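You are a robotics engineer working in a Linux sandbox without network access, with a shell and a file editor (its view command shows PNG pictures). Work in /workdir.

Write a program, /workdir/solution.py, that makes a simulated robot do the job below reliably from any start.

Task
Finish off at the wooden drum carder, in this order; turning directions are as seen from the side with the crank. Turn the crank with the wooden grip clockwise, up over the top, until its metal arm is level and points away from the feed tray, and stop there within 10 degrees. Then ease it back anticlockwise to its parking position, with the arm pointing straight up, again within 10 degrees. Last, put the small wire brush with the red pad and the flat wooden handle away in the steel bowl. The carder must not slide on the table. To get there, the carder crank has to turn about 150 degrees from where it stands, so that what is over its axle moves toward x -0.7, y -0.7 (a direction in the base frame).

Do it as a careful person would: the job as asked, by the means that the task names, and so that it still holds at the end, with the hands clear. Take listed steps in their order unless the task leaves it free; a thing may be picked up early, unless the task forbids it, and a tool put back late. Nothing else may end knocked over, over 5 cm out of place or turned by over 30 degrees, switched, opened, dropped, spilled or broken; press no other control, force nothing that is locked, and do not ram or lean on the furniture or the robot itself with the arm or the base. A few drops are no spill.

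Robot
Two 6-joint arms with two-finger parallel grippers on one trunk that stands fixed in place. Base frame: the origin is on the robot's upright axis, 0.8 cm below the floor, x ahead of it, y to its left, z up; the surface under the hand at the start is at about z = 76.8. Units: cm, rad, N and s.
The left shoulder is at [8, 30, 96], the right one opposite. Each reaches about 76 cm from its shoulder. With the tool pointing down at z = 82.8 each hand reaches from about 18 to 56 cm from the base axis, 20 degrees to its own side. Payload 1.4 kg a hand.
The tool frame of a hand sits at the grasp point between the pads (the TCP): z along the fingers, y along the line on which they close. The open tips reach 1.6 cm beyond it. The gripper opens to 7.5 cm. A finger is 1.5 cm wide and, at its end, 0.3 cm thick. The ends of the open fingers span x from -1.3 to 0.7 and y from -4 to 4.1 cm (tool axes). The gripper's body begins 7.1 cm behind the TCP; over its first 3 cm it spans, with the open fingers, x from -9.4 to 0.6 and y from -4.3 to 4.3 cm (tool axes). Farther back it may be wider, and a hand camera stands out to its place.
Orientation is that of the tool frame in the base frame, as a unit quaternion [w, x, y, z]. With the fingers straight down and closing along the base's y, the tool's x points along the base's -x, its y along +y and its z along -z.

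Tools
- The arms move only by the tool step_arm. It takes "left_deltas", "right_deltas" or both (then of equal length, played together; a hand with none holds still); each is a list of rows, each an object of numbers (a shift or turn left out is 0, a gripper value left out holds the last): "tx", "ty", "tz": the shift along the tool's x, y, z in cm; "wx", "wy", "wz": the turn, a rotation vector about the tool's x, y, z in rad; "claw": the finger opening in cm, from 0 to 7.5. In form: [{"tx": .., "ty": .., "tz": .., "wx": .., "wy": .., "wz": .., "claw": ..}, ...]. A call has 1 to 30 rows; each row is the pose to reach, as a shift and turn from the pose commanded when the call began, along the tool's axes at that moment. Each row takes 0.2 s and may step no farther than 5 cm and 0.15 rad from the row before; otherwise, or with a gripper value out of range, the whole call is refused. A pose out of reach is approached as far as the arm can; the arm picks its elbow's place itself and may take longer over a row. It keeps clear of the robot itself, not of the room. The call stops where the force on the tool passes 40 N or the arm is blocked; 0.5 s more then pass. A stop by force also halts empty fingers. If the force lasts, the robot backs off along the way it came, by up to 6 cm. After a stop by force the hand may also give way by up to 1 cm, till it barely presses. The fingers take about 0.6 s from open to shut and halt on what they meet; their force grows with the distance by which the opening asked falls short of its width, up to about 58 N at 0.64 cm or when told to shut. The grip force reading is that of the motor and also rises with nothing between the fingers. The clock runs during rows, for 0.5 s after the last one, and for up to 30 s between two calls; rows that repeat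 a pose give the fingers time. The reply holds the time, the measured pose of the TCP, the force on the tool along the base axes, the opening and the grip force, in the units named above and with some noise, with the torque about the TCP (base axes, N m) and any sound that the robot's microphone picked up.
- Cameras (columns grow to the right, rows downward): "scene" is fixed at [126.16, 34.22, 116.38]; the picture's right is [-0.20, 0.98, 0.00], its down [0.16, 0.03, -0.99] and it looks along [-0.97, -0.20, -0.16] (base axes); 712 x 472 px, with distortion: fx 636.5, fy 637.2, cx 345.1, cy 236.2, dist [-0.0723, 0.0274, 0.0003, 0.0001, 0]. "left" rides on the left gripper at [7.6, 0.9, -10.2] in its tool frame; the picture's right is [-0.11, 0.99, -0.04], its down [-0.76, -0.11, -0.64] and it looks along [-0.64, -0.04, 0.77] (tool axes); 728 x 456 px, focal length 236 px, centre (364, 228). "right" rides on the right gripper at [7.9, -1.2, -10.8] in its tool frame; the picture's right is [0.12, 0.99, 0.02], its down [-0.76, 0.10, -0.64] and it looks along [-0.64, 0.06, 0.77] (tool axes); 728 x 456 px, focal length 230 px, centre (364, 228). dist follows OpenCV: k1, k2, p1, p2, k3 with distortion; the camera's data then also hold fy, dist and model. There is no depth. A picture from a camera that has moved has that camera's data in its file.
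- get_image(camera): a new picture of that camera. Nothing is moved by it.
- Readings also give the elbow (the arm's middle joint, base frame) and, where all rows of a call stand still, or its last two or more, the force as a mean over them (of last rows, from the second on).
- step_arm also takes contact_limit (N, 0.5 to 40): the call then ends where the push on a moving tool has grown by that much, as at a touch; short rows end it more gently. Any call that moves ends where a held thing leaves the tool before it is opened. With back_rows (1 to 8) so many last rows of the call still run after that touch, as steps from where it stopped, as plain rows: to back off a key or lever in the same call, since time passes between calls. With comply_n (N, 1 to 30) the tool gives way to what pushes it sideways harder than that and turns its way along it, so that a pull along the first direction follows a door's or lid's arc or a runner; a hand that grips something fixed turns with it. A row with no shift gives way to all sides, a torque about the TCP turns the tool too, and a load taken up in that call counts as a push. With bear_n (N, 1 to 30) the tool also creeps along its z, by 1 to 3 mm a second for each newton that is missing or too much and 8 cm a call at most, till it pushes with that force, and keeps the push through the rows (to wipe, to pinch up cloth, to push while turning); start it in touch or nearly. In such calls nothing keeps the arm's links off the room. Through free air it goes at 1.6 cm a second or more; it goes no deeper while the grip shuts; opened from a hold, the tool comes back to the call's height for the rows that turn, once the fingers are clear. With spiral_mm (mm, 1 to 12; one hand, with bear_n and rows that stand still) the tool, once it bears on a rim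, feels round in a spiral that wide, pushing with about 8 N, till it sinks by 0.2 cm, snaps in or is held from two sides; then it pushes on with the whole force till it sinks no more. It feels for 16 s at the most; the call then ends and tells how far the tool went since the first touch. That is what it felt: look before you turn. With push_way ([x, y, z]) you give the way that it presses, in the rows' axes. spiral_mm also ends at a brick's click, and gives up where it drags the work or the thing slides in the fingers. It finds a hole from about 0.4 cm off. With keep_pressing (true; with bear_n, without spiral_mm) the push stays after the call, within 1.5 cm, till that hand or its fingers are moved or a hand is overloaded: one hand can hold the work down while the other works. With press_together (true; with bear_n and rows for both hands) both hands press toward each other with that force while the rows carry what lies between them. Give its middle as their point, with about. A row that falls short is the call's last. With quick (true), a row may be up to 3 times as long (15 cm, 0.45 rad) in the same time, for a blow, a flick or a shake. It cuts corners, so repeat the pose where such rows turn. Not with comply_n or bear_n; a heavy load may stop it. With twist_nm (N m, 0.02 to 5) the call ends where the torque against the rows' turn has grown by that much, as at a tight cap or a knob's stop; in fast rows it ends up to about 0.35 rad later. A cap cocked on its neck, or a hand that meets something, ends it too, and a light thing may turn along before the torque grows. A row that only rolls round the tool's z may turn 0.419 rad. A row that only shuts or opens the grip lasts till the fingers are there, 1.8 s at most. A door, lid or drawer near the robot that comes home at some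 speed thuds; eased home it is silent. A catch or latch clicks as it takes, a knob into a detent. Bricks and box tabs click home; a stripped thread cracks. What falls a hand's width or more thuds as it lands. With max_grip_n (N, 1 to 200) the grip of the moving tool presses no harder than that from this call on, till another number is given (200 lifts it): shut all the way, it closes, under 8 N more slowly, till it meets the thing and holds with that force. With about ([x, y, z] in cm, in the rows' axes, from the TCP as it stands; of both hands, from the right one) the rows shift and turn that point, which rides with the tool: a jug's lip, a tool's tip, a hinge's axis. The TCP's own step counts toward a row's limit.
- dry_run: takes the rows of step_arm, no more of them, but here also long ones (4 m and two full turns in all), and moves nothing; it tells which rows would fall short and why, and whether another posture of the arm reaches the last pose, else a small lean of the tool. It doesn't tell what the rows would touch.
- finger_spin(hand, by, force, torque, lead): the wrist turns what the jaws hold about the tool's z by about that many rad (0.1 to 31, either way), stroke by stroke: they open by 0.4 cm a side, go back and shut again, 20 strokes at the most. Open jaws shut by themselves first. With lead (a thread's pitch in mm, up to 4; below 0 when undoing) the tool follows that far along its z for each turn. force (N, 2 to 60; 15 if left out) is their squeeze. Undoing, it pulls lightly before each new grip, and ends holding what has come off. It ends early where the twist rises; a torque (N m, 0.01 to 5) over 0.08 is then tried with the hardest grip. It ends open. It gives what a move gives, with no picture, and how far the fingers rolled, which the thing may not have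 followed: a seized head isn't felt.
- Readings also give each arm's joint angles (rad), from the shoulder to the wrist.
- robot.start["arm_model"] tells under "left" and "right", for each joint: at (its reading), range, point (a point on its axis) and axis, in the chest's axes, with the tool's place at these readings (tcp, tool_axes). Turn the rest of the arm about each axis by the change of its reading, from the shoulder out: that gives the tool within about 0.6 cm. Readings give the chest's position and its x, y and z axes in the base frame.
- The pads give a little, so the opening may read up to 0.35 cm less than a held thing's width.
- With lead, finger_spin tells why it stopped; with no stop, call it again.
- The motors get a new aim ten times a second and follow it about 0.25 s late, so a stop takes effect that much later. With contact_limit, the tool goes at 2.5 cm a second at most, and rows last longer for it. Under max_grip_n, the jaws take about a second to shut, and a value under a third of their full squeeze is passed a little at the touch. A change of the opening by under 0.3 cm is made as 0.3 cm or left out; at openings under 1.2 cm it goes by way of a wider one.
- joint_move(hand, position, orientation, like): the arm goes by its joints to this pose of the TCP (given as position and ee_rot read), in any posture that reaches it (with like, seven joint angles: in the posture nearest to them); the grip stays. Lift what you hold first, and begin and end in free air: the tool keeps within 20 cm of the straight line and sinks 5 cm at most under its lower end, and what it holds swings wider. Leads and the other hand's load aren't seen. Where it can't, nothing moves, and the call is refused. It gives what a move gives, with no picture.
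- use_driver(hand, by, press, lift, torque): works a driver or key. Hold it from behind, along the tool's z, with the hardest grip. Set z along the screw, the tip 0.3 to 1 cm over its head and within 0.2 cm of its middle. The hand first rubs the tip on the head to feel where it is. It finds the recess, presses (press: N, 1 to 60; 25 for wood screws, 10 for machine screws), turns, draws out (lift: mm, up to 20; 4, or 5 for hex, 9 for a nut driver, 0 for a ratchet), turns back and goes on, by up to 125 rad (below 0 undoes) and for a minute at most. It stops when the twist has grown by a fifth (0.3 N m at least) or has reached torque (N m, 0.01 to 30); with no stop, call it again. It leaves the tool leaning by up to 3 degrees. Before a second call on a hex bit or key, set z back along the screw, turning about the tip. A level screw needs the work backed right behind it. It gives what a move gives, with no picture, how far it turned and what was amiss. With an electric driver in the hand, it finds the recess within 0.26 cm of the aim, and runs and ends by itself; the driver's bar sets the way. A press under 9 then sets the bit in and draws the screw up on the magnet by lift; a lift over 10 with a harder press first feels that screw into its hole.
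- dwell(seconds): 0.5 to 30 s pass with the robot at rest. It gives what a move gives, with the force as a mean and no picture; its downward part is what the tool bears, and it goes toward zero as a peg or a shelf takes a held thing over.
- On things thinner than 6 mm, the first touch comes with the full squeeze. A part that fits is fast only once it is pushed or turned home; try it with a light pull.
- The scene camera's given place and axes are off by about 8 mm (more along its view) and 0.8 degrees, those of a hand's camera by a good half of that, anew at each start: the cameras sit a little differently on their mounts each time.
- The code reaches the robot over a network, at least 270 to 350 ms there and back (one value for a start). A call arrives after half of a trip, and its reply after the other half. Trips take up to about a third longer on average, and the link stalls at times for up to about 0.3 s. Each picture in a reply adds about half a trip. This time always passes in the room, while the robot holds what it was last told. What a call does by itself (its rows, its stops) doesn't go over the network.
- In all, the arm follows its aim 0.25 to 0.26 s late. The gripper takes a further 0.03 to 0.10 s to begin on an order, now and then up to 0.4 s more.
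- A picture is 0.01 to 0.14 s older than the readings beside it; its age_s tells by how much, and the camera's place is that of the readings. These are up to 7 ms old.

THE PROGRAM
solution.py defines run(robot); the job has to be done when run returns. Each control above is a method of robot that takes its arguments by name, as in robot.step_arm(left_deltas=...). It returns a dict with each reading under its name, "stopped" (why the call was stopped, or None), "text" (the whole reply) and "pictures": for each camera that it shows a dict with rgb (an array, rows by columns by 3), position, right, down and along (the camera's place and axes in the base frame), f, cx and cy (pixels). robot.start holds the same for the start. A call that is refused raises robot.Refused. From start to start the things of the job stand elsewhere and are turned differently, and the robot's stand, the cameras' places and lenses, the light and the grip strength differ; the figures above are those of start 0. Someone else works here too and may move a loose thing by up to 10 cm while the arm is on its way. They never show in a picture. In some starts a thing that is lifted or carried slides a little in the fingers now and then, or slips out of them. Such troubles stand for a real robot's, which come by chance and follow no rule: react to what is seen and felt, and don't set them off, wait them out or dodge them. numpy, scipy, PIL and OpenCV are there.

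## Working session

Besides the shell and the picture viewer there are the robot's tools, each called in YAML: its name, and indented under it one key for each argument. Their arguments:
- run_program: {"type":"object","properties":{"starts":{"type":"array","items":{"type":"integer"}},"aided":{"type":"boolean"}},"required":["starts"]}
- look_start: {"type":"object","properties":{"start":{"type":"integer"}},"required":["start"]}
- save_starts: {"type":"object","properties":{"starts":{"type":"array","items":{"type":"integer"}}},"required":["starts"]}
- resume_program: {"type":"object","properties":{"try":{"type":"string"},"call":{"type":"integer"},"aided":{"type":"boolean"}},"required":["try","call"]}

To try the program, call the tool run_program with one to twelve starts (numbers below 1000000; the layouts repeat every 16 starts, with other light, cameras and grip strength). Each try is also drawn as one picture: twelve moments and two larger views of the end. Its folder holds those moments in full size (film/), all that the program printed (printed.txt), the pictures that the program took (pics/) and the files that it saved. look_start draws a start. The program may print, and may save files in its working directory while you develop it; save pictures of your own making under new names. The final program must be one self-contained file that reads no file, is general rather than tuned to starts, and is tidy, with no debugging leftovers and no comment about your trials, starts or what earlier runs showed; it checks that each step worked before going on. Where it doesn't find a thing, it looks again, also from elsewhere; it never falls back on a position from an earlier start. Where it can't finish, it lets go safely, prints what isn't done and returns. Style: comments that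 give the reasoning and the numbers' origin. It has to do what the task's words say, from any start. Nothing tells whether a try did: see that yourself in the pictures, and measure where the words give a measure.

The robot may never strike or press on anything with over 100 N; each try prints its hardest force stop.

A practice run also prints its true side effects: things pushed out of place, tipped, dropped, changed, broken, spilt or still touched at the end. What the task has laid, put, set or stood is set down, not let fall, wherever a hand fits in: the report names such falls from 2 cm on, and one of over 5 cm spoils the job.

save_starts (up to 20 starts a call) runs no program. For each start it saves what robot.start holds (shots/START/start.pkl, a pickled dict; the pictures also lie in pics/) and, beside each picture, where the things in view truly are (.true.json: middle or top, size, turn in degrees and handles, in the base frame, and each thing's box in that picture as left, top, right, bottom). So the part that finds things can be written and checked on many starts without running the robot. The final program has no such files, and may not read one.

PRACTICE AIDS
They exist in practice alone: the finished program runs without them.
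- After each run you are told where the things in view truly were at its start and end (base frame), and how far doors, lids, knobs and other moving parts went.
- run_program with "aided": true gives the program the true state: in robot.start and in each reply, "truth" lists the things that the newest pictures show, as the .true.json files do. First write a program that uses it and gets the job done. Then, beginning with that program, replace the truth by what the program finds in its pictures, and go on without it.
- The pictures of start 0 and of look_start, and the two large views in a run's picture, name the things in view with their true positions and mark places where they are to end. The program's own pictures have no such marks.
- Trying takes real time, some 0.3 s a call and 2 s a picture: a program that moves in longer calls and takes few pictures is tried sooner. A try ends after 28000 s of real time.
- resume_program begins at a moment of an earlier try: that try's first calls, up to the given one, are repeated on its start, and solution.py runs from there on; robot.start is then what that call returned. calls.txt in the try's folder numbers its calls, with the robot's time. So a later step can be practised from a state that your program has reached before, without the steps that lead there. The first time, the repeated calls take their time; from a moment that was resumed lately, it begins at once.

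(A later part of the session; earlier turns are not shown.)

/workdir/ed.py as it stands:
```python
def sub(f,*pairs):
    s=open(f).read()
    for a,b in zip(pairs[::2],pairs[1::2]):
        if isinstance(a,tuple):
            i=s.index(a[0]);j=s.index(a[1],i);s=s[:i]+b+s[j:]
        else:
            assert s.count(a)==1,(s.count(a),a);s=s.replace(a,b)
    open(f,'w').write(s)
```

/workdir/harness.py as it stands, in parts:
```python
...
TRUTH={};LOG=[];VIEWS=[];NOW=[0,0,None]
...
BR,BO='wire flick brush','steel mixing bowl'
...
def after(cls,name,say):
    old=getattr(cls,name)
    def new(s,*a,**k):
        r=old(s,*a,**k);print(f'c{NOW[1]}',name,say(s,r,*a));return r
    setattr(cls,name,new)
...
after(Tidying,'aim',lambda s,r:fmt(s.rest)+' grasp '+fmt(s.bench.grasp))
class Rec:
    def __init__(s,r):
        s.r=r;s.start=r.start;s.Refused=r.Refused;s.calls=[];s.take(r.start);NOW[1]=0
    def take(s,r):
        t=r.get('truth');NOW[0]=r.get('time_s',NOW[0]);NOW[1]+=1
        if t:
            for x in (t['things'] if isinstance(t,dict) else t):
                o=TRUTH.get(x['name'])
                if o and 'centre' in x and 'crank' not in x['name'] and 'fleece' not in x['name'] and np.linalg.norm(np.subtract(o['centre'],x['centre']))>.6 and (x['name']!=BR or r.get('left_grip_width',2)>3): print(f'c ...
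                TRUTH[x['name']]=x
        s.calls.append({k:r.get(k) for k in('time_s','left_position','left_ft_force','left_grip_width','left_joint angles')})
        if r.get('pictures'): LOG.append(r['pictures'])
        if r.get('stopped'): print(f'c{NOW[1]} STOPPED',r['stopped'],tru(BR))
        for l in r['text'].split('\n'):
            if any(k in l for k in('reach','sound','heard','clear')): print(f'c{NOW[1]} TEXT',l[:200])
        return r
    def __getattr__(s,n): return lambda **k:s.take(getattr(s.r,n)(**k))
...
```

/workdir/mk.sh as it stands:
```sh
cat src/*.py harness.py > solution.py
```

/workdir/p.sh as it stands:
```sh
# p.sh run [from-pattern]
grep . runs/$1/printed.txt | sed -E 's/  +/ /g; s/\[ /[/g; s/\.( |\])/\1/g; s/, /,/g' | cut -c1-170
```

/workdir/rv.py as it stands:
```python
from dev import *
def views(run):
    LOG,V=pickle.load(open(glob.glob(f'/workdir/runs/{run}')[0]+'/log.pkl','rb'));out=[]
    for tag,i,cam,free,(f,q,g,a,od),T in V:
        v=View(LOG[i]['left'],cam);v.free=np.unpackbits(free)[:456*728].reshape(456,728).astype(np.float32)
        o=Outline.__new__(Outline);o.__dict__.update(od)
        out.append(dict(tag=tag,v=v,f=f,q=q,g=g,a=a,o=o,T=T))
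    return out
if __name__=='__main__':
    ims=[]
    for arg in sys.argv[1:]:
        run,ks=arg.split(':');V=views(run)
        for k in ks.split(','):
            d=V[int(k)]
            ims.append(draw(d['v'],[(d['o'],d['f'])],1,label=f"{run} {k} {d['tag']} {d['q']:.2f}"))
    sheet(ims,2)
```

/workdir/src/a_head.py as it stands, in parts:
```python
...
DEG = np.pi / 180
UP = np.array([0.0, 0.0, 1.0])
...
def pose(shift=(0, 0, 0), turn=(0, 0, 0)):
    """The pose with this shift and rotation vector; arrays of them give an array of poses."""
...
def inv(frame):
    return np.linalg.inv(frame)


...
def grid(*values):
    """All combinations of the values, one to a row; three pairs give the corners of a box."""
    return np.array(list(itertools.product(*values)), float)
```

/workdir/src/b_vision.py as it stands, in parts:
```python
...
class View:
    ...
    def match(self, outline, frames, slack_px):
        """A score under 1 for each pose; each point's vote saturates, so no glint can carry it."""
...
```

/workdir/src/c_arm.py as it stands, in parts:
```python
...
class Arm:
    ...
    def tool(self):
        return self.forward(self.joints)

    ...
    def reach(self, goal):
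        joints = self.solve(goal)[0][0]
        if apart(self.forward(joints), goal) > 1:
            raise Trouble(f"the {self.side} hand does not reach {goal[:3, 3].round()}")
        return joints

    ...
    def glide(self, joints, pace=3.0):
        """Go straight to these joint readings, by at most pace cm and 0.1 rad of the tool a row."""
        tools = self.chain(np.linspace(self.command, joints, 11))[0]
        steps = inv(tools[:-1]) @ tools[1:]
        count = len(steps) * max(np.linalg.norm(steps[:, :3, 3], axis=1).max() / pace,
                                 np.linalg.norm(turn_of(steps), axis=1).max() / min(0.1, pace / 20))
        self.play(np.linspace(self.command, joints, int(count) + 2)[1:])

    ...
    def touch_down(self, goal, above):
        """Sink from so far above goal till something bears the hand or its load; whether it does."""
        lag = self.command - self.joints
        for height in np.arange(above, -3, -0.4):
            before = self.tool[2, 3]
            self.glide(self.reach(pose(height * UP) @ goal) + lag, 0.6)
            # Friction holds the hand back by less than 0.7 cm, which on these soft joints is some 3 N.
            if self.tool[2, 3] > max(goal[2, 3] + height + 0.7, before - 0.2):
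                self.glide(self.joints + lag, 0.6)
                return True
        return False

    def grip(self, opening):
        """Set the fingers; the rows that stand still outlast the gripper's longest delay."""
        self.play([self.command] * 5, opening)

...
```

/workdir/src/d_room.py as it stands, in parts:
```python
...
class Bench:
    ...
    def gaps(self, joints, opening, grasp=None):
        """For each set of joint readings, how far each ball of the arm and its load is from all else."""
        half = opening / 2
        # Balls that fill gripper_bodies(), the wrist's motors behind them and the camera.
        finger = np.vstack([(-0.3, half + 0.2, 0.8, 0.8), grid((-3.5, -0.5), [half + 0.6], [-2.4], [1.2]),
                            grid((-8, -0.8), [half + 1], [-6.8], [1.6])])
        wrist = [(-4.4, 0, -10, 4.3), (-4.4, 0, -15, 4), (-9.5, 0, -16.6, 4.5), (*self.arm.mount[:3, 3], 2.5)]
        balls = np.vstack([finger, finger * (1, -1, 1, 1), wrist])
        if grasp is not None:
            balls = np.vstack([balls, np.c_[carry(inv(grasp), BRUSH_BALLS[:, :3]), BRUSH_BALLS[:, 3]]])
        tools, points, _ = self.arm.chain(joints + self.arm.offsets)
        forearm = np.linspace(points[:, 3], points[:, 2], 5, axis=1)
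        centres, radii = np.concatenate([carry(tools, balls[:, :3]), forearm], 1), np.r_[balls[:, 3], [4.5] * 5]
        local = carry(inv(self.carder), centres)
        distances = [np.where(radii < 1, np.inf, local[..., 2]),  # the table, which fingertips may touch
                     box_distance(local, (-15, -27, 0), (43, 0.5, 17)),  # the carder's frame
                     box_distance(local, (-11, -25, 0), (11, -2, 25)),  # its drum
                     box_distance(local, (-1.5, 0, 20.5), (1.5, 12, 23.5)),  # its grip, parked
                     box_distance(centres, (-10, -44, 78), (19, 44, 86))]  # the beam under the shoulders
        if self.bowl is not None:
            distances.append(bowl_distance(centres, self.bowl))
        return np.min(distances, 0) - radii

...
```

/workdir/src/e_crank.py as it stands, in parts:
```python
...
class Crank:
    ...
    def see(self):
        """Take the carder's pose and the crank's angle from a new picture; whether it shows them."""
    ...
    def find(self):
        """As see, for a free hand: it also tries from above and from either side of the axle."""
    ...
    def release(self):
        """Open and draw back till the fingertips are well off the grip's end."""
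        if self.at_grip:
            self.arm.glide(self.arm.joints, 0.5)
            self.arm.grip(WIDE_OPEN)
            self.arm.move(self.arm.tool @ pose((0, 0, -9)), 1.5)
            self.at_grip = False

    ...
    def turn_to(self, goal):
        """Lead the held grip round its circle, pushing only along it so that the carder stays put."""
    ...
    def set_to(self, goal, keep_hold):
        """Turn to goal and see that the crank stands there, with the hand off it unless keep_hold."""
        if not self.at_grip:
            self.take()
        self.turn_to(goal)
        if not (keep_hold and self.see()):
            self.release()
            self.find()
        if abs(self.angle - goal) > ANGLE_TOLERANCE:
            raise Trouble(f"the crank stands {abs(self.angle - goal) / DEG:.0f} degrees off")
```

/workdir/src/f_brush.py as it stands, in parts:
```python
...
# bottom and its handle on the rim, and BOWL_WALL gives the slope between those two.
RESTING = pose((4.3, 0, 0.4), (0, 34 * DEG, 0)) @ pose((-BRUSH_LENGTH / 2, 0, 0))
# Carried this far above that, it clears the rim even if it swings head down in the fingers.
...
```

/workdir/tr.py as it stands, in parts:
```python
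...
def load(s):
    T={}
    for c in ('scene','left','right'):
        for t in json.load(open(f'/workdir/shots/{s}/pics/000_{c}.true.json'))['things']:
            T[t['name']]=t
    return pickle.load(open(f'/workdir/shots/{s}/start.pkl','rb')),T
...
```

run_program:
  starts: [0,11,13,14,15,21]
  aided: true

```text
start 0: the program ran to its end; ended at 156 s after 84 calls; force stops 0; side effects: none; picture: runs/008_start0/film.png
truly, at the start (base frame, cm): carder crank middle [66.7, -0.7, 91.6], turned to -100.0 degrees (shut 0.0, open 360.0); wire flick brush middle [42.2, 8.6, 78.1], turned -148.0 degrees; steel mixing bowl middle [58.2, 26.3, 81.5], turned -148.0 degrees; doffer pin middle [33.0, -39.5, 77.7], turned 10.0 degrees; white packing brush middle [55.0, -29.8, 79.6], turned -60.0 degrees; flat screwdriver middle [26.7, -55.5, 78.4], turned 4.0 degrees; wooden crank grip middle [66.0, 6.9, 94.5], turned to -0.0 degrees (shut 0.0, open 360.0); carding drum middle [75.6, -11.8, 90.3], turned to -100.0 degrees (shut 0.0, open 360.0)
truly, at the end (base frame, cm): carder crank middle [65.1, -2.4, 92.9], turned to -36.8 degrees (shut 0.0, open 360.0); wire flick brush middle [60.0, 30.6, 84.6], turned -107.0 degrees; steel mixing bowl middle [58.3, 26.1, 81.5], turned -148.0 degrees; doffer pin middle [33.0, -39.5, 77.7], turned 10.0 degrees; flat screwdriver middle [26.7, -55.5, 78.4], turned 4.0 degrees; wooden crank grip middle [60.7, 1.2, 98.8], turned to -65.9 degrees (shut 0.0, open 360.0); sponge middle [5.0, -76.0, 92.2]; white packing brush middle [55.0, -29.8, 79.6], turned -60.0 degrees
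truly, parts that move: carder crank turns from 0 (shut) to 360 (open) degrees: -100 at the start, -100 to 49.7 on the way, -36.8 at the end; wooden crank grip turns from 0 (shut) to 360 (open) degrees: -0 at the start, -150.7 to -0 on the way, -65.9 at the end; carding drum turns from 0 (shut) to 360 (open) degrees: -100 at the start, -100 to 49.7 on the way, -36.8 at the end; kitchen scale tare button slides from 0 (shut) to 2 (open) mm: -0 at the start, -0 to -0 on the way, -0 at the end; small carding roller turns from 0 (shut) to 360 (open) degrees: 26.8 at the start, -13.3 to 26.8 on the way, 9.9 at the end

start 11: the program ran to its end; ended at 157 s after 79 calls; force stops 0; side effects: none; picture: runs/008_start11/film.png
truly, at the start (base frame, cm): carder crank middle [64.7, 2.0, 90.0], turned to -100.0 degrees (shut 0.0, open 360.0); wire flick brush middle [39.8, 9.1, 76.6], turned -125.0 degrees; steel mixing bowl middle [53.6, 27.5, 79.9], turned -138.0 degrees; doffer pin middle [40.9, -33.1, 76.1], turned -43.0 degrees; white packing brush middle [55.3, -26.9, 78.0], turned -37.0 degrees; wooden crank grip middle [63.5, 9.6, 93.0], turned to -0.0 degrees (shut 0.0, open 360.0); flat screwdriver middle [23.8, -58.8, 76.8], turned -10.0 degrees; carding drum middle [74.4, -8.4, 88.7], turned to -100.0 degrees (shut 0.0, open 360.0)
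truly, at the end (base frame, cm): carder crank middle [63.3, 0.2, 91.3], turned to -37.9 degrees (shut 0.0, open 360.0); wire flick brush middle [55.2, 32.4, 83.3], turned -104.0 degrees; steel mixing bowl middle [53.6, 27.4, 79.9], turned -138.0 degrees; flat screwdriver middle [23.8, -58.8, 76.8], turned -10.0 degrees; doffer pin middle [40.9, -33.1, 76.1], turned -43.0 degrees; wooden crank grip middle [58.7, 3.6, 97.2], turned to -64.2 degrees (shut 0.0, open 360.0); sponge middle [8.5, -77.6, 90.6]; white packing brush middle [55.3, -26.9, 78.0], turned -37.0 degrees
truly, parts that move: carder crank turns from 0 (shut) to 360 (open) degrees: -100 at the start, -100 to 47.5 on the way, -37.9 at the end; wooden crank grip turns from 0 (shut) to 360 (open) degrees: -0 at the start, -148 to -0 on the way, -64.2 at the end; carding drum turns from 0 (shut) to 360 (open) degrees: -100 at the start, -100 to 47.5 on the way, -37.9 at the end; small carding roller turns from 0 (shut) to 360 (open) degrees: 26.8 at the start, -12.7 to 26.8 on the way, 10.2 at the end

start 13: the program ran to its end; ended at 207 s after 110 calls; force stops 0; side effects: none; picture: runs/008_start13/film.png
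truly, at the start (base frame, cm): carder crank middle [61.6, -9.0, 91.7], turned to -100.0 degrees (shut 0.0, open 360.0); wire flick brush middle [36.6, -1.0, 78.2], turned -146.0 degrees; steel mixing bowl middle [52.1, 15.6, 81.6], turned -137.0 degrees; doffer pin middle [35.9, -52.5, 77.7], turned -92.0 degrees; white packing brush middle [50.8, -39.0, 79.7], turned -65.0 degrees; carding drum middle [71.3, -19.4, 90.4], turned to -100.0 degrees (shut 0.0, open 360.0); wooden crank grip middle [60.3, -1.5, 94.6], turned to -0.0 degrees (shut 0.0, open 360.0); flat screwdriver middle [23.4, -62.6, 78.4], turned -74.0 degrees
truly, at the end (base frame, cm): carder crank middle [60.1, -10.9, 93.0], turned to -37.4 degrees (shut 0.0, open 360.0); wire flick brush middle [54.7, 19.7, 84.7], turned -123.0 degrees; steel mixing bowl middle [52.1, 15.6, 81.6], turned -137.0 degrees; doffer pin middle [35.9, -52.5, 77.7], turned -92.0 degrees; flat screwdriver middle [23.4, -62.6, 78.4], turned -74.0 degrees; white packing brush middle [50.8, -39.0, 79.7], turned -65.0 degrees; wooden crank grip middle [55.5, -7.6, 98.9], turned to -65.6 degrees (shut 0.0, open 360.0)
truly, parts that move: carder crank turns from 0 (shut) to 360 (open) degrees: -100 at the start, -100.6 to 49.6 on the way, -37.4 at the end; carding drum turns from 0 (shut) to 360 (open) degrees: -100 at the start, -100.6 to 49.6 on the way, -37.4 at the end; wooden crank grip turns from 0 (shut) to 360 (open) degrees: -0 at the start, -150.8 to -0 on the way, -65.6 at the end; small carding roller turns from 0 (shut) to 360 (open) degrees: 26.8 at the start, -13.3 to 27 on the way, 10 at the end

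start 14: the program ran to its end; ended at 163 s after 86 calls; force stops 0; side effects: none; picture: runs/008_start14/film.png
truly, at the start (base frame, cm): carder crank middle [62.5, -16.2, 91.7], turned to -100.0 degrees (shut 0.0, open 360.0); wire flick brush middle [38.0, -5.4, 78.3], turned -148.0 degrees; steel mixing bowl middle [55.2, 10.8, 81.6], turned -144.0 degrees; white packing brush middle [50.0, -43.9, 79.7], turned -24.0 degrees; doffer pin middle [39.3, -54.6, 77.8], turned -7.0 degrees; wooden crank grip middle [62.1, -8.6, 94.7], turned to -0.0 degrees (shut 0.0, open 360.0); carding drum middle [71.1, -27.6, 90.4], turned to -100.0 degrees (shut 0.0, open 360.0); idler pulley middle [74.4, -44.1, 90.4], turned to 95.9 degrees (shut 0.0, open 360.0); drum carder middle [81.5, -18.3, 88.7], turned -134.0 degrees; belt tension pulley middle [84.0, -34.3, 81.6], turned to 142.4 degrees (shut 0.0, open 360.0)
truly, at the end (base frame, cm): carder crank middle [60.9, -17.9, 93.0], turned to -37.7 degrees (shut 0.0, open 360.0); wire flick brush middle [57.6, 14.7, 84.7], turned -122.0 degrees; steel mixing bowl middle [55.2, 10.7, 81.6], turned -144.0 degrees; doffer pin middle [39.3, -54.6, 77.8], turned -7.0 degrees; white packing brush middle [50.0, -43.9, 79.7], turned -24.0 degrees; flat screwdriver middle [17.9, -73.6, 78.6], turned -85.0 degrees; wooden crank grip middle [56.7, -14.1, 98.9], turned to -64.0 degrees (shut 0.0, open 360.0)
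truly, parts that move: carder crank turns from 0 (shut) to 360 (open) degrees: -100 at the start, -100 to 48.5 on the way, -37.7 at the end; wooden crank grip turns from 0 (shut) to 360 (open) degrees: -0 at the start, -148.7 to -0 on the way, -64 at the end; carding drum turns from 0 (shut) to 360 (open) degrees: -100 at the start, -100 to 48.5 on the way, -37.7 at the end; idler pulley turns from 0 (shut) to 360 (open) degrees: 95.9 at the start, -46.5 to 95.9 on the way, 36.1 at the end; belt tension pulley turns from 0 (shut) to 360 (open) degrees: 142.4 at the start, -69 to 142.4 on the way, 53.6 at the end; small carding roller turns from 0 (shut) to 360 (open) degrees: 26.8 at the start, -13 to 26.8 on the way, 10.1 at the end

start 15: the program ran to its end; ended at 159 s after 91 calls; force stops 0; side effects: none; picture: runs/008_start15/film.png
truly, at the start (base frame, cm): carder crank middle [67.5, -5.0, 90.8], turned to -100.0 degrees (shut 0.0, open 360.0); wire flick brush middle [42.3, 3.6, 77.4], turned -122.0 degrees; steel mixing bowl middle [58.9, 19.4, 80.7], turned -126.0 degrees; doffer pin middle [38.7, -40.0, 77.0], turned -21.0 degrees; white packing brush middle [55.0, -33.2, 78.8], turned -42.0 degrees; flat screwdriver middle [21.2, -55.0, 77.7], turned -91.0 degrees; wooden crank grip middle [66.7, 2.6, 93.8], turned to -0.0 degrees (shut 0.0, open 360.0); carding drum middle [76.6, -15.9, 89.5], turned to -100.0 degrees (shut 0.0, open 360.0); idler pulley middle [80.6, -32.3, 89.6], turned to 95.9 degrees (shut 0.0, open 360.0)
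truly, at the end (base frame, cm): carder crank middle [66.0, -6.7, 92.1], turned to -37.6 degrees (shut 0.0, open 360.0); wire flick brush middle [60.6, 24.0, 83.8], turned -117.0 degrees; steel mixing bowl middle [58.6, 19.8, 80.7], turned -127.0 degrees; flat screwdriver middle [21.2, -55.0, 77.7], turned -91.0 degrees; doffer pin middle [38.7, -40.0, 77.0], turned -21.0 degrees; wooden crank grip middle [61.6, -3.1, 98.1], turned to -64.6 degrees (shut 0.0, open 360.0); sponge middle [7.1, -81.4, 91.5]; white packing brush middle [55.0, -33.2, 78.8], turned -42.0 degrees
truly, parts that move: carder crank turns from 0 (shut) to 360 (open) degrees: -100 at the start, -100.7 to 51.4 on the way, -37.6 at the end; wooden crank grip turns from 0 (shut) to 360 (open) degrees: -0 at the start, -152.8 to -0 on the way, -64.6 at the end; carding drum turns from 0 (shut) to 360 (open) degrees: -100 at the start, -100.7 to 51.4 on the way, -37.6 at the end; idler pulley turns from 0 (shut) to 360 (open) degrees: 95.9 at the start, -49.3 to 96.6 on the way, 36 at the end; small carding roller turns from 0 (shut) to 360 (open) degrees: 26.8 at the start, -13.8 to 27 on the way, 10.1 at the end

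start 21: the program ran to its end; ended at 162 s after 84 calls; force stops 0; side effects: none; picture: runs/008_start21/film.png
truly, at the start (base frame, cm): carder crank middle [56.5, -21.4, 90.6], turned to -100.0 degrees (shut 0.0, open 360.0); wire flick brush middle [33.1, -9.3, 77.1], turned -137.0 degrees; steel mixing bowl middle [51.8, 5.2, 80.5], turned -154.0 degrees; white packing brush middle [39.9, -47.7, 78.5], turned -49.0 degrees; carding drum middle [63.8, -33.6, 89.3], turned to -100.0 degrees (shut 0.0, open 360.0); wooden crank grip middle [56.9, -13.8, 93.5], turned to -0.0 degrees (shut 0.0, open 360.0); idler pulley middle [65.2, -50.4, 89.3], turned to 95.9 degrees (shut 0.0, open 360.0); doffer pin middle [27.7, -61.5, 76.6], turned -32.0 degrees; drum carder middle [75.1, -25.5, 87.5], turned -141.0 degrees; small carding roller middle [78.3, -27.0, 90.3], turned to 26.8 degrees (shut 0.0, open 360.0)
truly, at the end (base frame, cm): carder crank middle [54.7, -22.9, 91.9], turned to -37.7 degrees (shut 0.0, open 360.0); wire flick brush middle [55.2, 8.4, 83.6], turned -139.0 degrees; steel mixing bowl middle [51.8, 5.2, 80.5], turned -154.0 degrees; doffer pin middle [27.7, -61.5, 76.6], turned -32.0 degrees; white packing brush middle [39.9, -47.7, 78.5], turned -49.0 degrees; flat screwdriver middle [9.9, -62.3, 77.3], turned -107.0 degrees; wooden crank grip middle [50.9, -18.6, 97.8], turned to -65.0 degrees (shut 0.0, open 360.0); carding drum middle [63.7, -33.6, 89.4], turned to -37.7 degrees (shut 0.0, open 360.0)
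truly, parts that move: carder crank turns from 0 (shut) to 360 (open) degrees: -100 at the start, -100.1 to 49.9 on the way, -37.7 at the end; carding drum turns from 0 (shut) to 360 (open) degrees: -100 at the start, -100.1 to 49.9 on the way, -37.7 at the end; wooden crank grip turns from 0 (shut) to 360 (open) degrees: -0 at the start, -150.4 to -0 on the way, -65 at the end; idler pulley turns from 0 (shut) to 360 (open) degrees: 95.9 at the start, -47.8 to 96 on the way, 36.2 at the end; small carding roller turns from 0 (shut) to 360 (open) degrees: 26.8 at the start, -13.4 to 26.9 on the way, 10.1 at the end
```

```bash
cd /workdir && cat > su.py <<'E'
import sys,glob,re
for d in sorted(glob.glob(f'runs/{sys.argv[1]}_*'),key=lambda d:int(d.split('start')[-1])):
    L=[re.sub(r'  +',' ',l.strip()) for l in open(d+'/printed.txt') if l.strip()]
    Q={}
    for l in L:
        m=re.match(r'c(\d+) #\d+ (\w+) (\w+) s([\d.]+) q=([\d.]+)',l)
        if m: k=Q.setdefault(m[2]+' '+m[3],{});k[m[1]]=max(k.get(m[1],0),float(m[5]))
    print(d[5:],' | '.join(k+' '+' '.join(f'{q*100:.0f}' for q in v.values()) for k,v in Q.items()).replace('carder ','').replace('brush see_','').replace('bowl see_',''))
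    print('   crank',' '.join(f'{m[2]}({float(m[3])-float(m[4]):+.1f})' if m[4] else f'{m[2]}@{m[3]}' for l in L if (m:=re.search(r'see (\w+) (\S+) at (\S+) TRUE ?(\S*)',l))).replace('0.','.'),'touch',' '.join(m[1][0]+m[2].split()[-1] for l in L if (m:=re.search(r'touch_down (\w+) \[(.*?)\]',l))),[l for l in L if 'offs' in l][0].split('offs')[-1] if any('offs' in l for l in L) else '')
    for l in L:
        if re.search('MOVED|STOPPED|TEXT|Backing|Not done|Error|line \d',l) and 'arm was stopped' not in l: print('     ',l.replace('the commanded pose is now the measured one','').replace('wire flick ','').replace('steel mixing ','')[:150])
E
python3 su.py 008
```

```text
008_start0 first_sight 88 | find_86 82 | see 82 86 78 74 80 | bowl survey 89 81 | brush survey 83 88 | brush 86 80 | bowl 88 65 67 63
   crank .49/.22(+.0) .54/.22(+.0) .55/.28(-.5) .57/.30(-2.3) .55/.21(-.8) touch T0.53 T1.78  [-0. 0.06 0.3 4.96 -0.15 -0.81]
008_start11 first_sight 89 | find_90 87 | see 85 83 69 67 76 | bowl survey 90 83 | brush survey 87 89 | brush 85 79 | bowl 80 68 74 72
   crank .49/.27(-.5) .58/.24(-1.5) .59/.28(-.7) .52/.26(-3.0) .61/.25(-1.4) touch T1.02 T4.12  [-0. 0.03 -0.4 -2.66 0.05 -2.38]
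      c75 MOVED brush [55.5, 31.8, 84.9] [55.2, 32.4, 83.3]
008_start13 first_sight 91 | find_89 88 | see 88 86 73 73 79 | bowl survey 81 81 77 | brush survey 87 87 87 | brush 89 88 88 86 | bowl 65 33 64 71
   crank .54/.25(+.5) .61/.24(-.5) .61/.31(-.6) .57/.27(-1.4) .65/.21(+.6) touch T-0.03 T-0.14 T1.82  [ 0. -0.03 0.29 2.47 0.62 -3.79]
      c63 STOPPED stopped in row 5 (left hand): the held thing left the tool;  TRUE [38.3, -1.6, 78.2] -147.0 0
      c106 MOVED brush [54.7, 18.5, 85.9] [54.7, 19.7, 84.7]
008_start14 first_sight 91 | find_89 89 | see 88 86 82 83 80 | bowl survey 91 84 | brush survey 84 87 | brush 85 78 | bowl 85 64 71 69
   crank .52/.28(+1.0) .64/.25(+.0) .64/.30(-.2) .62/.36(-2.0) .66/.24(-.2) touch T0.35 T1.19  [0. 0.16 0.38 2.02 1.44 0.5 ]
008_start15 first_sight 90 | find_90 88 | see 88 89 80 80 83 | bowl survey 78 73 | brush survey 89 77 | brush 85 76 83 88 | bowl 80 71 24 72
   crank .53/.28(+1.0) .62/.25(-.5) .61/.35(-1.2) .63/.34(-.6) .63/.24(-.1) touch T-0.55 T1.33  [-0. -0.03 -0.2 -3.25 0.79 1.39]
      c47 MOVED brush [42.3, 3.6, 77.4] [37.6, -2.6, 77.4]
      c87 MOVED brush [61.0, 22.6, 85.0] [60.6, 24.0, 83.8]
      c87 MOVED bowl [59.3, 18.8, 81.2] [58.6, 19.8, 80.7]
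008_start21 first_sight 89 | find_89 87 | see 87 80 71 70 78 | bowl survey 81 76 | brush survey 89 87 | brush 81 83 | bowl 70 71 62 76
   crank .54/.25(-.5) .64/.25(+.0) .64/.29(-.1) .54/.25(-3.6) .64/.23(-.2) touch T0.5 T1.38  [-0. 0.23 0.05 0.5 -0.48 0.33]
      c80 MOVED brush [55.3, 7.8, 84.1] [55.2, 8.4, 83.6]/workdir/su.py:11: SyntaxWarning: invalid escape sequence '\d'
  if re.search('MOVED|STOPPED|TEXT|Backing|Not done|Error|line \d',l) and 'arm was stopped' not in l: print('     ',l.replace('the commanded pose is now the measured one','').replace('wire flick ','').replace('steel mixing ','')[:150])
```

```bash
cd /workdir && sed -i "s/re.search('MOVED/re.search(r'MOVED/" su.py; for s in 11 15 13 0; do sh p.sh 008_start$s | sed -n '/aim/,$p' | grep -v 'survey' | tail -11 | grep -E 'see_bowl|touch|grip 4' | tail -4; done; python3 - <<'E'
import pickle
for s,a in ((11,74),(15,86),(13,105)):
  C=pickle.load(open(f'runs/008_start{s}/calls.pkl','rb'))
  for i in range(a-8,a+2):
    c=C[i]
    if c['time_s']: print(i,c['time_s'],c['left_position'],c['left_ft_force'],c['left_joint angles'])
  print()
E
```

```text
c71 #21 bowl see_bowl s12.5 q=0.45 vis=0.41 [54.7 28 79.1][-27 -0 -0] TRUE [53.6,27.5,79.9] -138.0 0
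c71 #22 bowl see_bowl s12.5 q=0.72 vis=0.44 [54.9 28.2 78.8][56 -0 0] TRUE [53.6,27.5,79.9] -138.0 0
c74 touch_down True [0.31 -0.25 4.12] TRUE [55.5,31.8,84.9] -103.0 52 TRUE [53.6,27.5,79.9] -138.0 0
c75 grip 4.5 -> 4.51 TRUE [55.2,32.4,83.3] -104.0 38
c76 #23 bowl see_bowl s12.5 q=0.32 vis=0.14 [60.7 8.2 81.7][-14 0 -0] TRUE [58.9,19.4,80.7] -126.0 0
c76 #24 bowl see_bowl s12.5 q=0.72 vis=0.44 [60.8 19.5 81.8][34 -0 0] TRUE [58.9,19.4,80.7] -126.0 0
c86 touch_down True [0.11 -0.06 1.33] TRUE [61.0,22.6,85.0] -104.0 42 TRUE [59.3,18.8,81.2] -125.0 8
c87 grip 4.5 -> 4.52 TRUE [60.6,24.0,83.8] -117.0 36
c97 #27 bowl see_bowl s12.5 q=0.25 vis=0.22 [49.3 12.5 81.8][-68 -0 0] TRUE [52.1,15.6,81.6] -137.0 0
c97 #28 bowl see_bowl s12.5 q=0.71 vis=0.46 [51.6 16.1 82 ][-14 -0 0] TRUE [52.1,15.6,81.6] -137.0 0
c105 touch_down True [0.05 0.24 1.82] TRUE [54.7,18.5,85.9] -121.0 39 TRUE [52.1,15.6,81.6] -137.0 0
c106 grip 4.5 -> 4.51 TRUE [54.7,19.7,84.7] -123.0 37
c70 #21 bowl see_bowl s12.5 q=0.55 vis=0.42 [57.8 26.8 81.3][56 0 -0] TRUE [58.2,26.3,81.5] -148.0 0
c70 #22 bowl see_bowl s12.5 q=0.63 vis=0.44 [57.9 27 81.3][44 -0 -0] TRUE [58.2,26.3,81.5] -148.0 0
c79 touch_down True [0.16 0.24 1.78] TRUE [60.1,30.4,85.0] -107.0 38 TRUE [58.3,26.1,81.5] -148.0 0
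c80 grip 4.5 -> 4.51 TRUE [60.0,30.6,84.6] -107.0 37
66 131.5 [56.13, 33.6, 96.57] [-7.1, 2.0, -1.0] [0.232, 0.693, 0.0, 1.3, 0.881, 2.377, -1.602]
68 134.7 [55.68, 33.78, 92.95] [-4.0, 0.3, 1.1] [0.229, 0.737, 0.0, 1.356, 0.831, 2.361, -1.602]
70 137.9 [55.98, 33.69, 88.2] [-3.4, 0.4, 0.9] [0.222, 0.876, 0.0, 1.271, 0.892, 2.328, -1.606]
72 141.1 [55.89, 33.7, 87.08] [-4.1, 0.0, 2.0] [0.22, 0.937, 0.0, 1.189, 0.986, 2.309, -1.6]
73 142.2 [55.91, 33.68, 87.09] [-1.0, 0.2, 2.3] [0.22, 0.937, 0.0, 1.187, 0.986, 2.309, -1.6]
74 143.5 [56.05, 33.58, 87.1] [3.9, -2.3, 0.6] [0.22, 0.939, 0.0, 1.185, 0.983, 2.309, -1.604]
75 146.4 [56.05, 33.51, 87.1] [0.5, 0.5, -0.6] [0.222, 0.939, 0.0, 1.183, 0.983, 2.311, -1.604]

78 139.4 [61.49, 24.78, 89.22] [-2.5, 0.4, 1.0] [0.354, 1.206, 0.0, 0.579, 1.25, 2.297, -1.616]
79 140.4 [61.51, 24.93, 88.67] [0.0, -1.0, 1.0] [0.351, 1.206, 0.0, 0.602, 1.227, 2.297, -1.616]
80 141.4 [61.64, 24.9, 88.51] [1.0, -0.7, 1.0] [0.351, 1.208, 0.0, 0.607, 1.215, 2.297, -1.616]
81 142.4 [61.53, 24.95, 88.13] [0.9, -1.2, 1.8] [0.351, 1.208, 0.0, 0.621, 1.208, 2.297, -1.616]
82 143.4 [61.55, 24.97, 87.83] [2.1, -0.5, 1.7] [0.351, 1.208, 0.0, 0.634, 1.192, 2.297, -1.616]
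83 144.4 [61.56, 24.99, 87.56] [1.2, -0.7, 2.3] [0.349, 1.208, 0.0, 0.644, 1.182, 2.297, -1.616]
84 145.4 [61.58, 25.03, 87.46] [-1.9, 0.1, 3.8] [0.351, 1.204, 0.0, 0.658, 1.168, 2.302, -1.616]
85 146.5 [61.6, 25.09, 87.46] [8.7, -5.6, 4.0] [0.349, 1.204, 0.0, 0.661, 1.162, 2.306, -1.616]
86 147.7 [61.61, 25.05, 87.51] [1.8, -1.3, 1.5] [0.351, 1.203, 0.0, 0.661, 1.164, 2.309, -1.618]
87 149.7 [61.69, 25.02, 87.55] [-2.9, 0.1, 0.7] [0.351, 1.213, 0.0, 0.642, 1.173, 2.307, -1.613]

98 187.3 [55.08, 20.38, 89.63] [-5.1, 3.4, -0.9] [0.483, 0.864, 0.0, 1.213, 0.977, 2.29, -1.576]
99 188.4 [55.09, 20.37, 89.33] [-3.6, 1.5, 0.1] [0.483, 0.869, 0.0, 1.213, 0.974, 2.29, -1.576]
100 189.4 [55.28, 20.36, 89.26] [-1.3, 1.2, 0.8] [0.482, 0.871, 0.0, 1.213, 0.96, 2.29, -1.578]
101 190.6 [55.25, 20.36, 88.81] [-0.2, 0.5, 0.8] [0.482, 0.878, 0.0, 1.218, 0.949, 2.29, -1.578]
102 191.6 [55.28, 20.34, 88.46] [0.4, -0.3, 1.2] [0.482, 0.883, 0.0, 1.225, 0.939, 2.29, -1.576]
103 192.7 [55.31, 20.4, 88.4] [-0.4, 0.2, 2.2] [0.48, 0.883, 0.0, 1.227, 0.935, 2.292, -1.576]
104 193.8 [55.34, 20.48, 88.22] [-0.1, -0.6, 3.2] [0.48, 0.887, 0.0, 1.23, 0.929, 2.297, -1.576]
105 195.1 [55.31, 20.54, 88.26] [-2.7, 1.7, 0.0] [0.478, 0.887, 0.0, 1.23, 0.93, 2.297, -1.578]
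106 197.2 [55.38, 20.52, 88.19] [2.3, -2.0, 0.9] [0.478, 0.887, 0.0, 1.234, 0.92, 2.297, -1.578]
```

```bash
cd /workdir && python3 rv.py 008_start11:22,24 008_start15:24 008_start0:22
```

```text
(no output)
```

View /workdir/v/a.png

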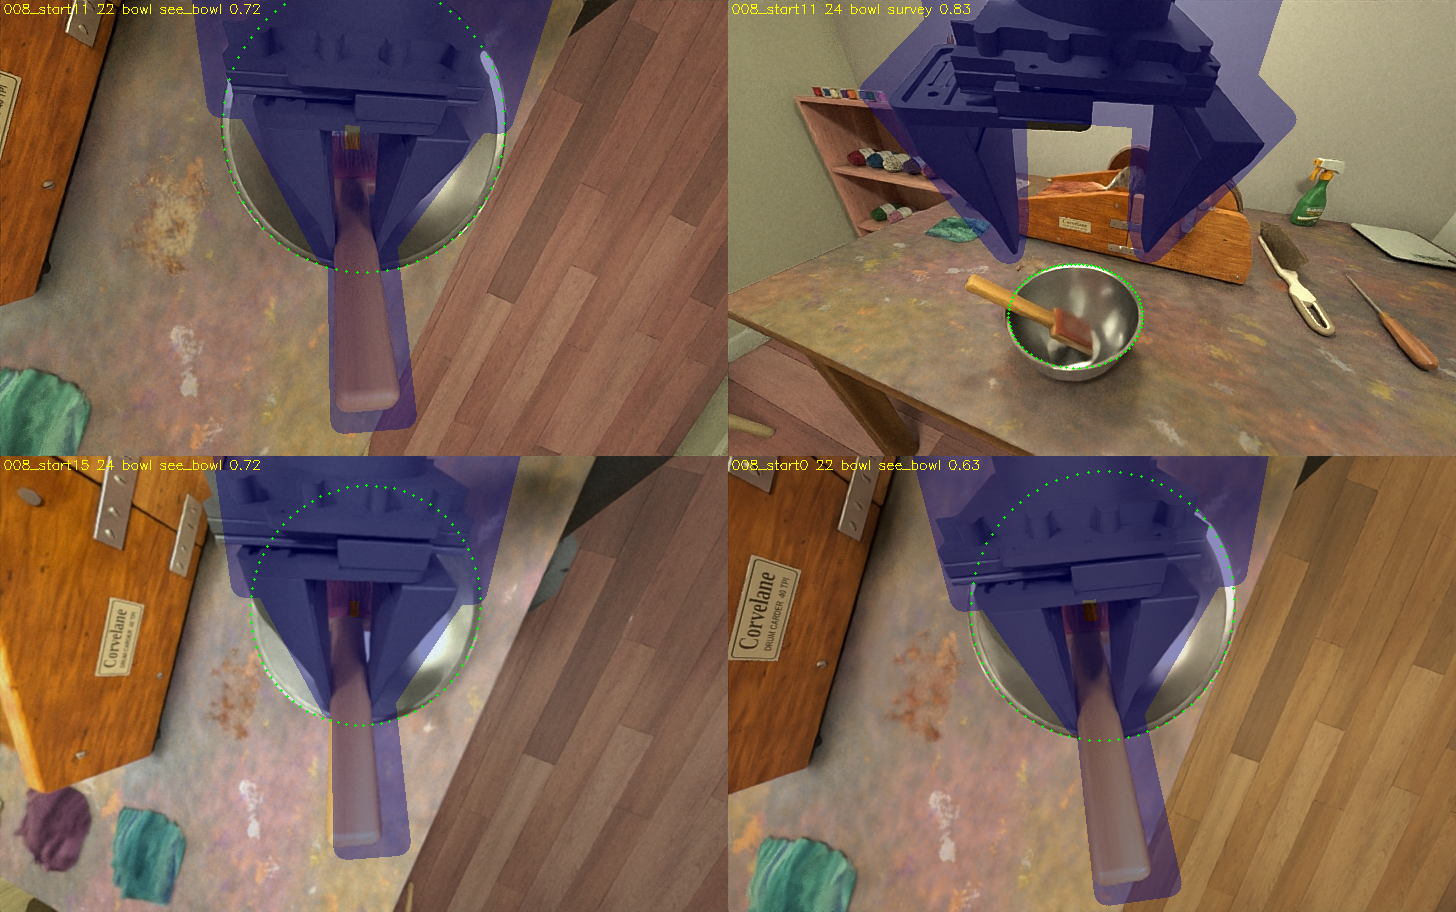

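```bash
cd /workdir && python3 - <<'E'
from ed import sub
sub('src/f_brush.py',"pose((4.3, 0, 0.4), (0, 34 * DEG, 0))","pose((4.8, 0, 0.9), (0, 30 * DEG, 0))")
sub('src/d_room.py',"grid((-8, -0.8), [half + 1], [-6.8], [1.6])])","grid((-8, -0.8), [half + 1], [-6.8], [1.6]), grid([-8.2], [3.2], (-7.8, -10), [1.6])])")
sub('src/c_arm.py',("        lag = self.command - self.joints\n","    def grip("),'''        lag, levels = self.command - self.joints, [np.inf, self.tool[2, 3]]
        for height in np.arange(above, -3.5, -0.4):
            self.glide(self.reach(pose(height * UP) @ goal) + lag, 0.6)
            levels.append(self.tool[2, 3])
            # Friction alone neither stalls the hand for two steps nor holds it back by 1 cm, which on
            # these soft joints is a touch of some 4 N.
            if levels[-3] - levels[-1] < 0.2 and levels[-1] > goal[2, 3] + height + 1:
                self.glide(self.joints + lag, 0.6)
                return True
        return False

''')
sub('src/e_crank.py',("        self.turn_to(goal)\n        if not (keep","        if abs(self.angle - goal) > ANGLE"),'''        way = np.sign(goal - self.angle)
        self.turn_to(goal)
        # Play in the wrist leaves the crank a little behind what the joints read.
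        if self.see() and way * (goal - self.angle) > 2 * DEG:
            self.turn_to(goal)
        if not (keep_hold and self.see()):
            self.release()
            self.find()
''')
sub('harness.py',"class Rec:","after(Tidying,'bring',lambda s,r,g:f\"PIV {TRUTH[BR]['tilt']-np.arccos((s.arm.tool@inv(s.bench.grasp))[2,2])/DEG if TRUTH else 0:.0f}\")\nafter(Tidying,'see_bowl',lambda s,r:f\"{r} PIV {TRUTH[BR]['tilt']-np.arccos((s.arm.tool@inv(s.bench.grasp))[2,2])/DEG if TRUTH else 0:.0f}\")\nclass Rec:")
sub('su.py',"'touch',","'piv',' '.join(l.split()[-1] for l in L if 'bring PIV' in l),'touch',")
E
sh mk.sh
```

```text
(no output)
```

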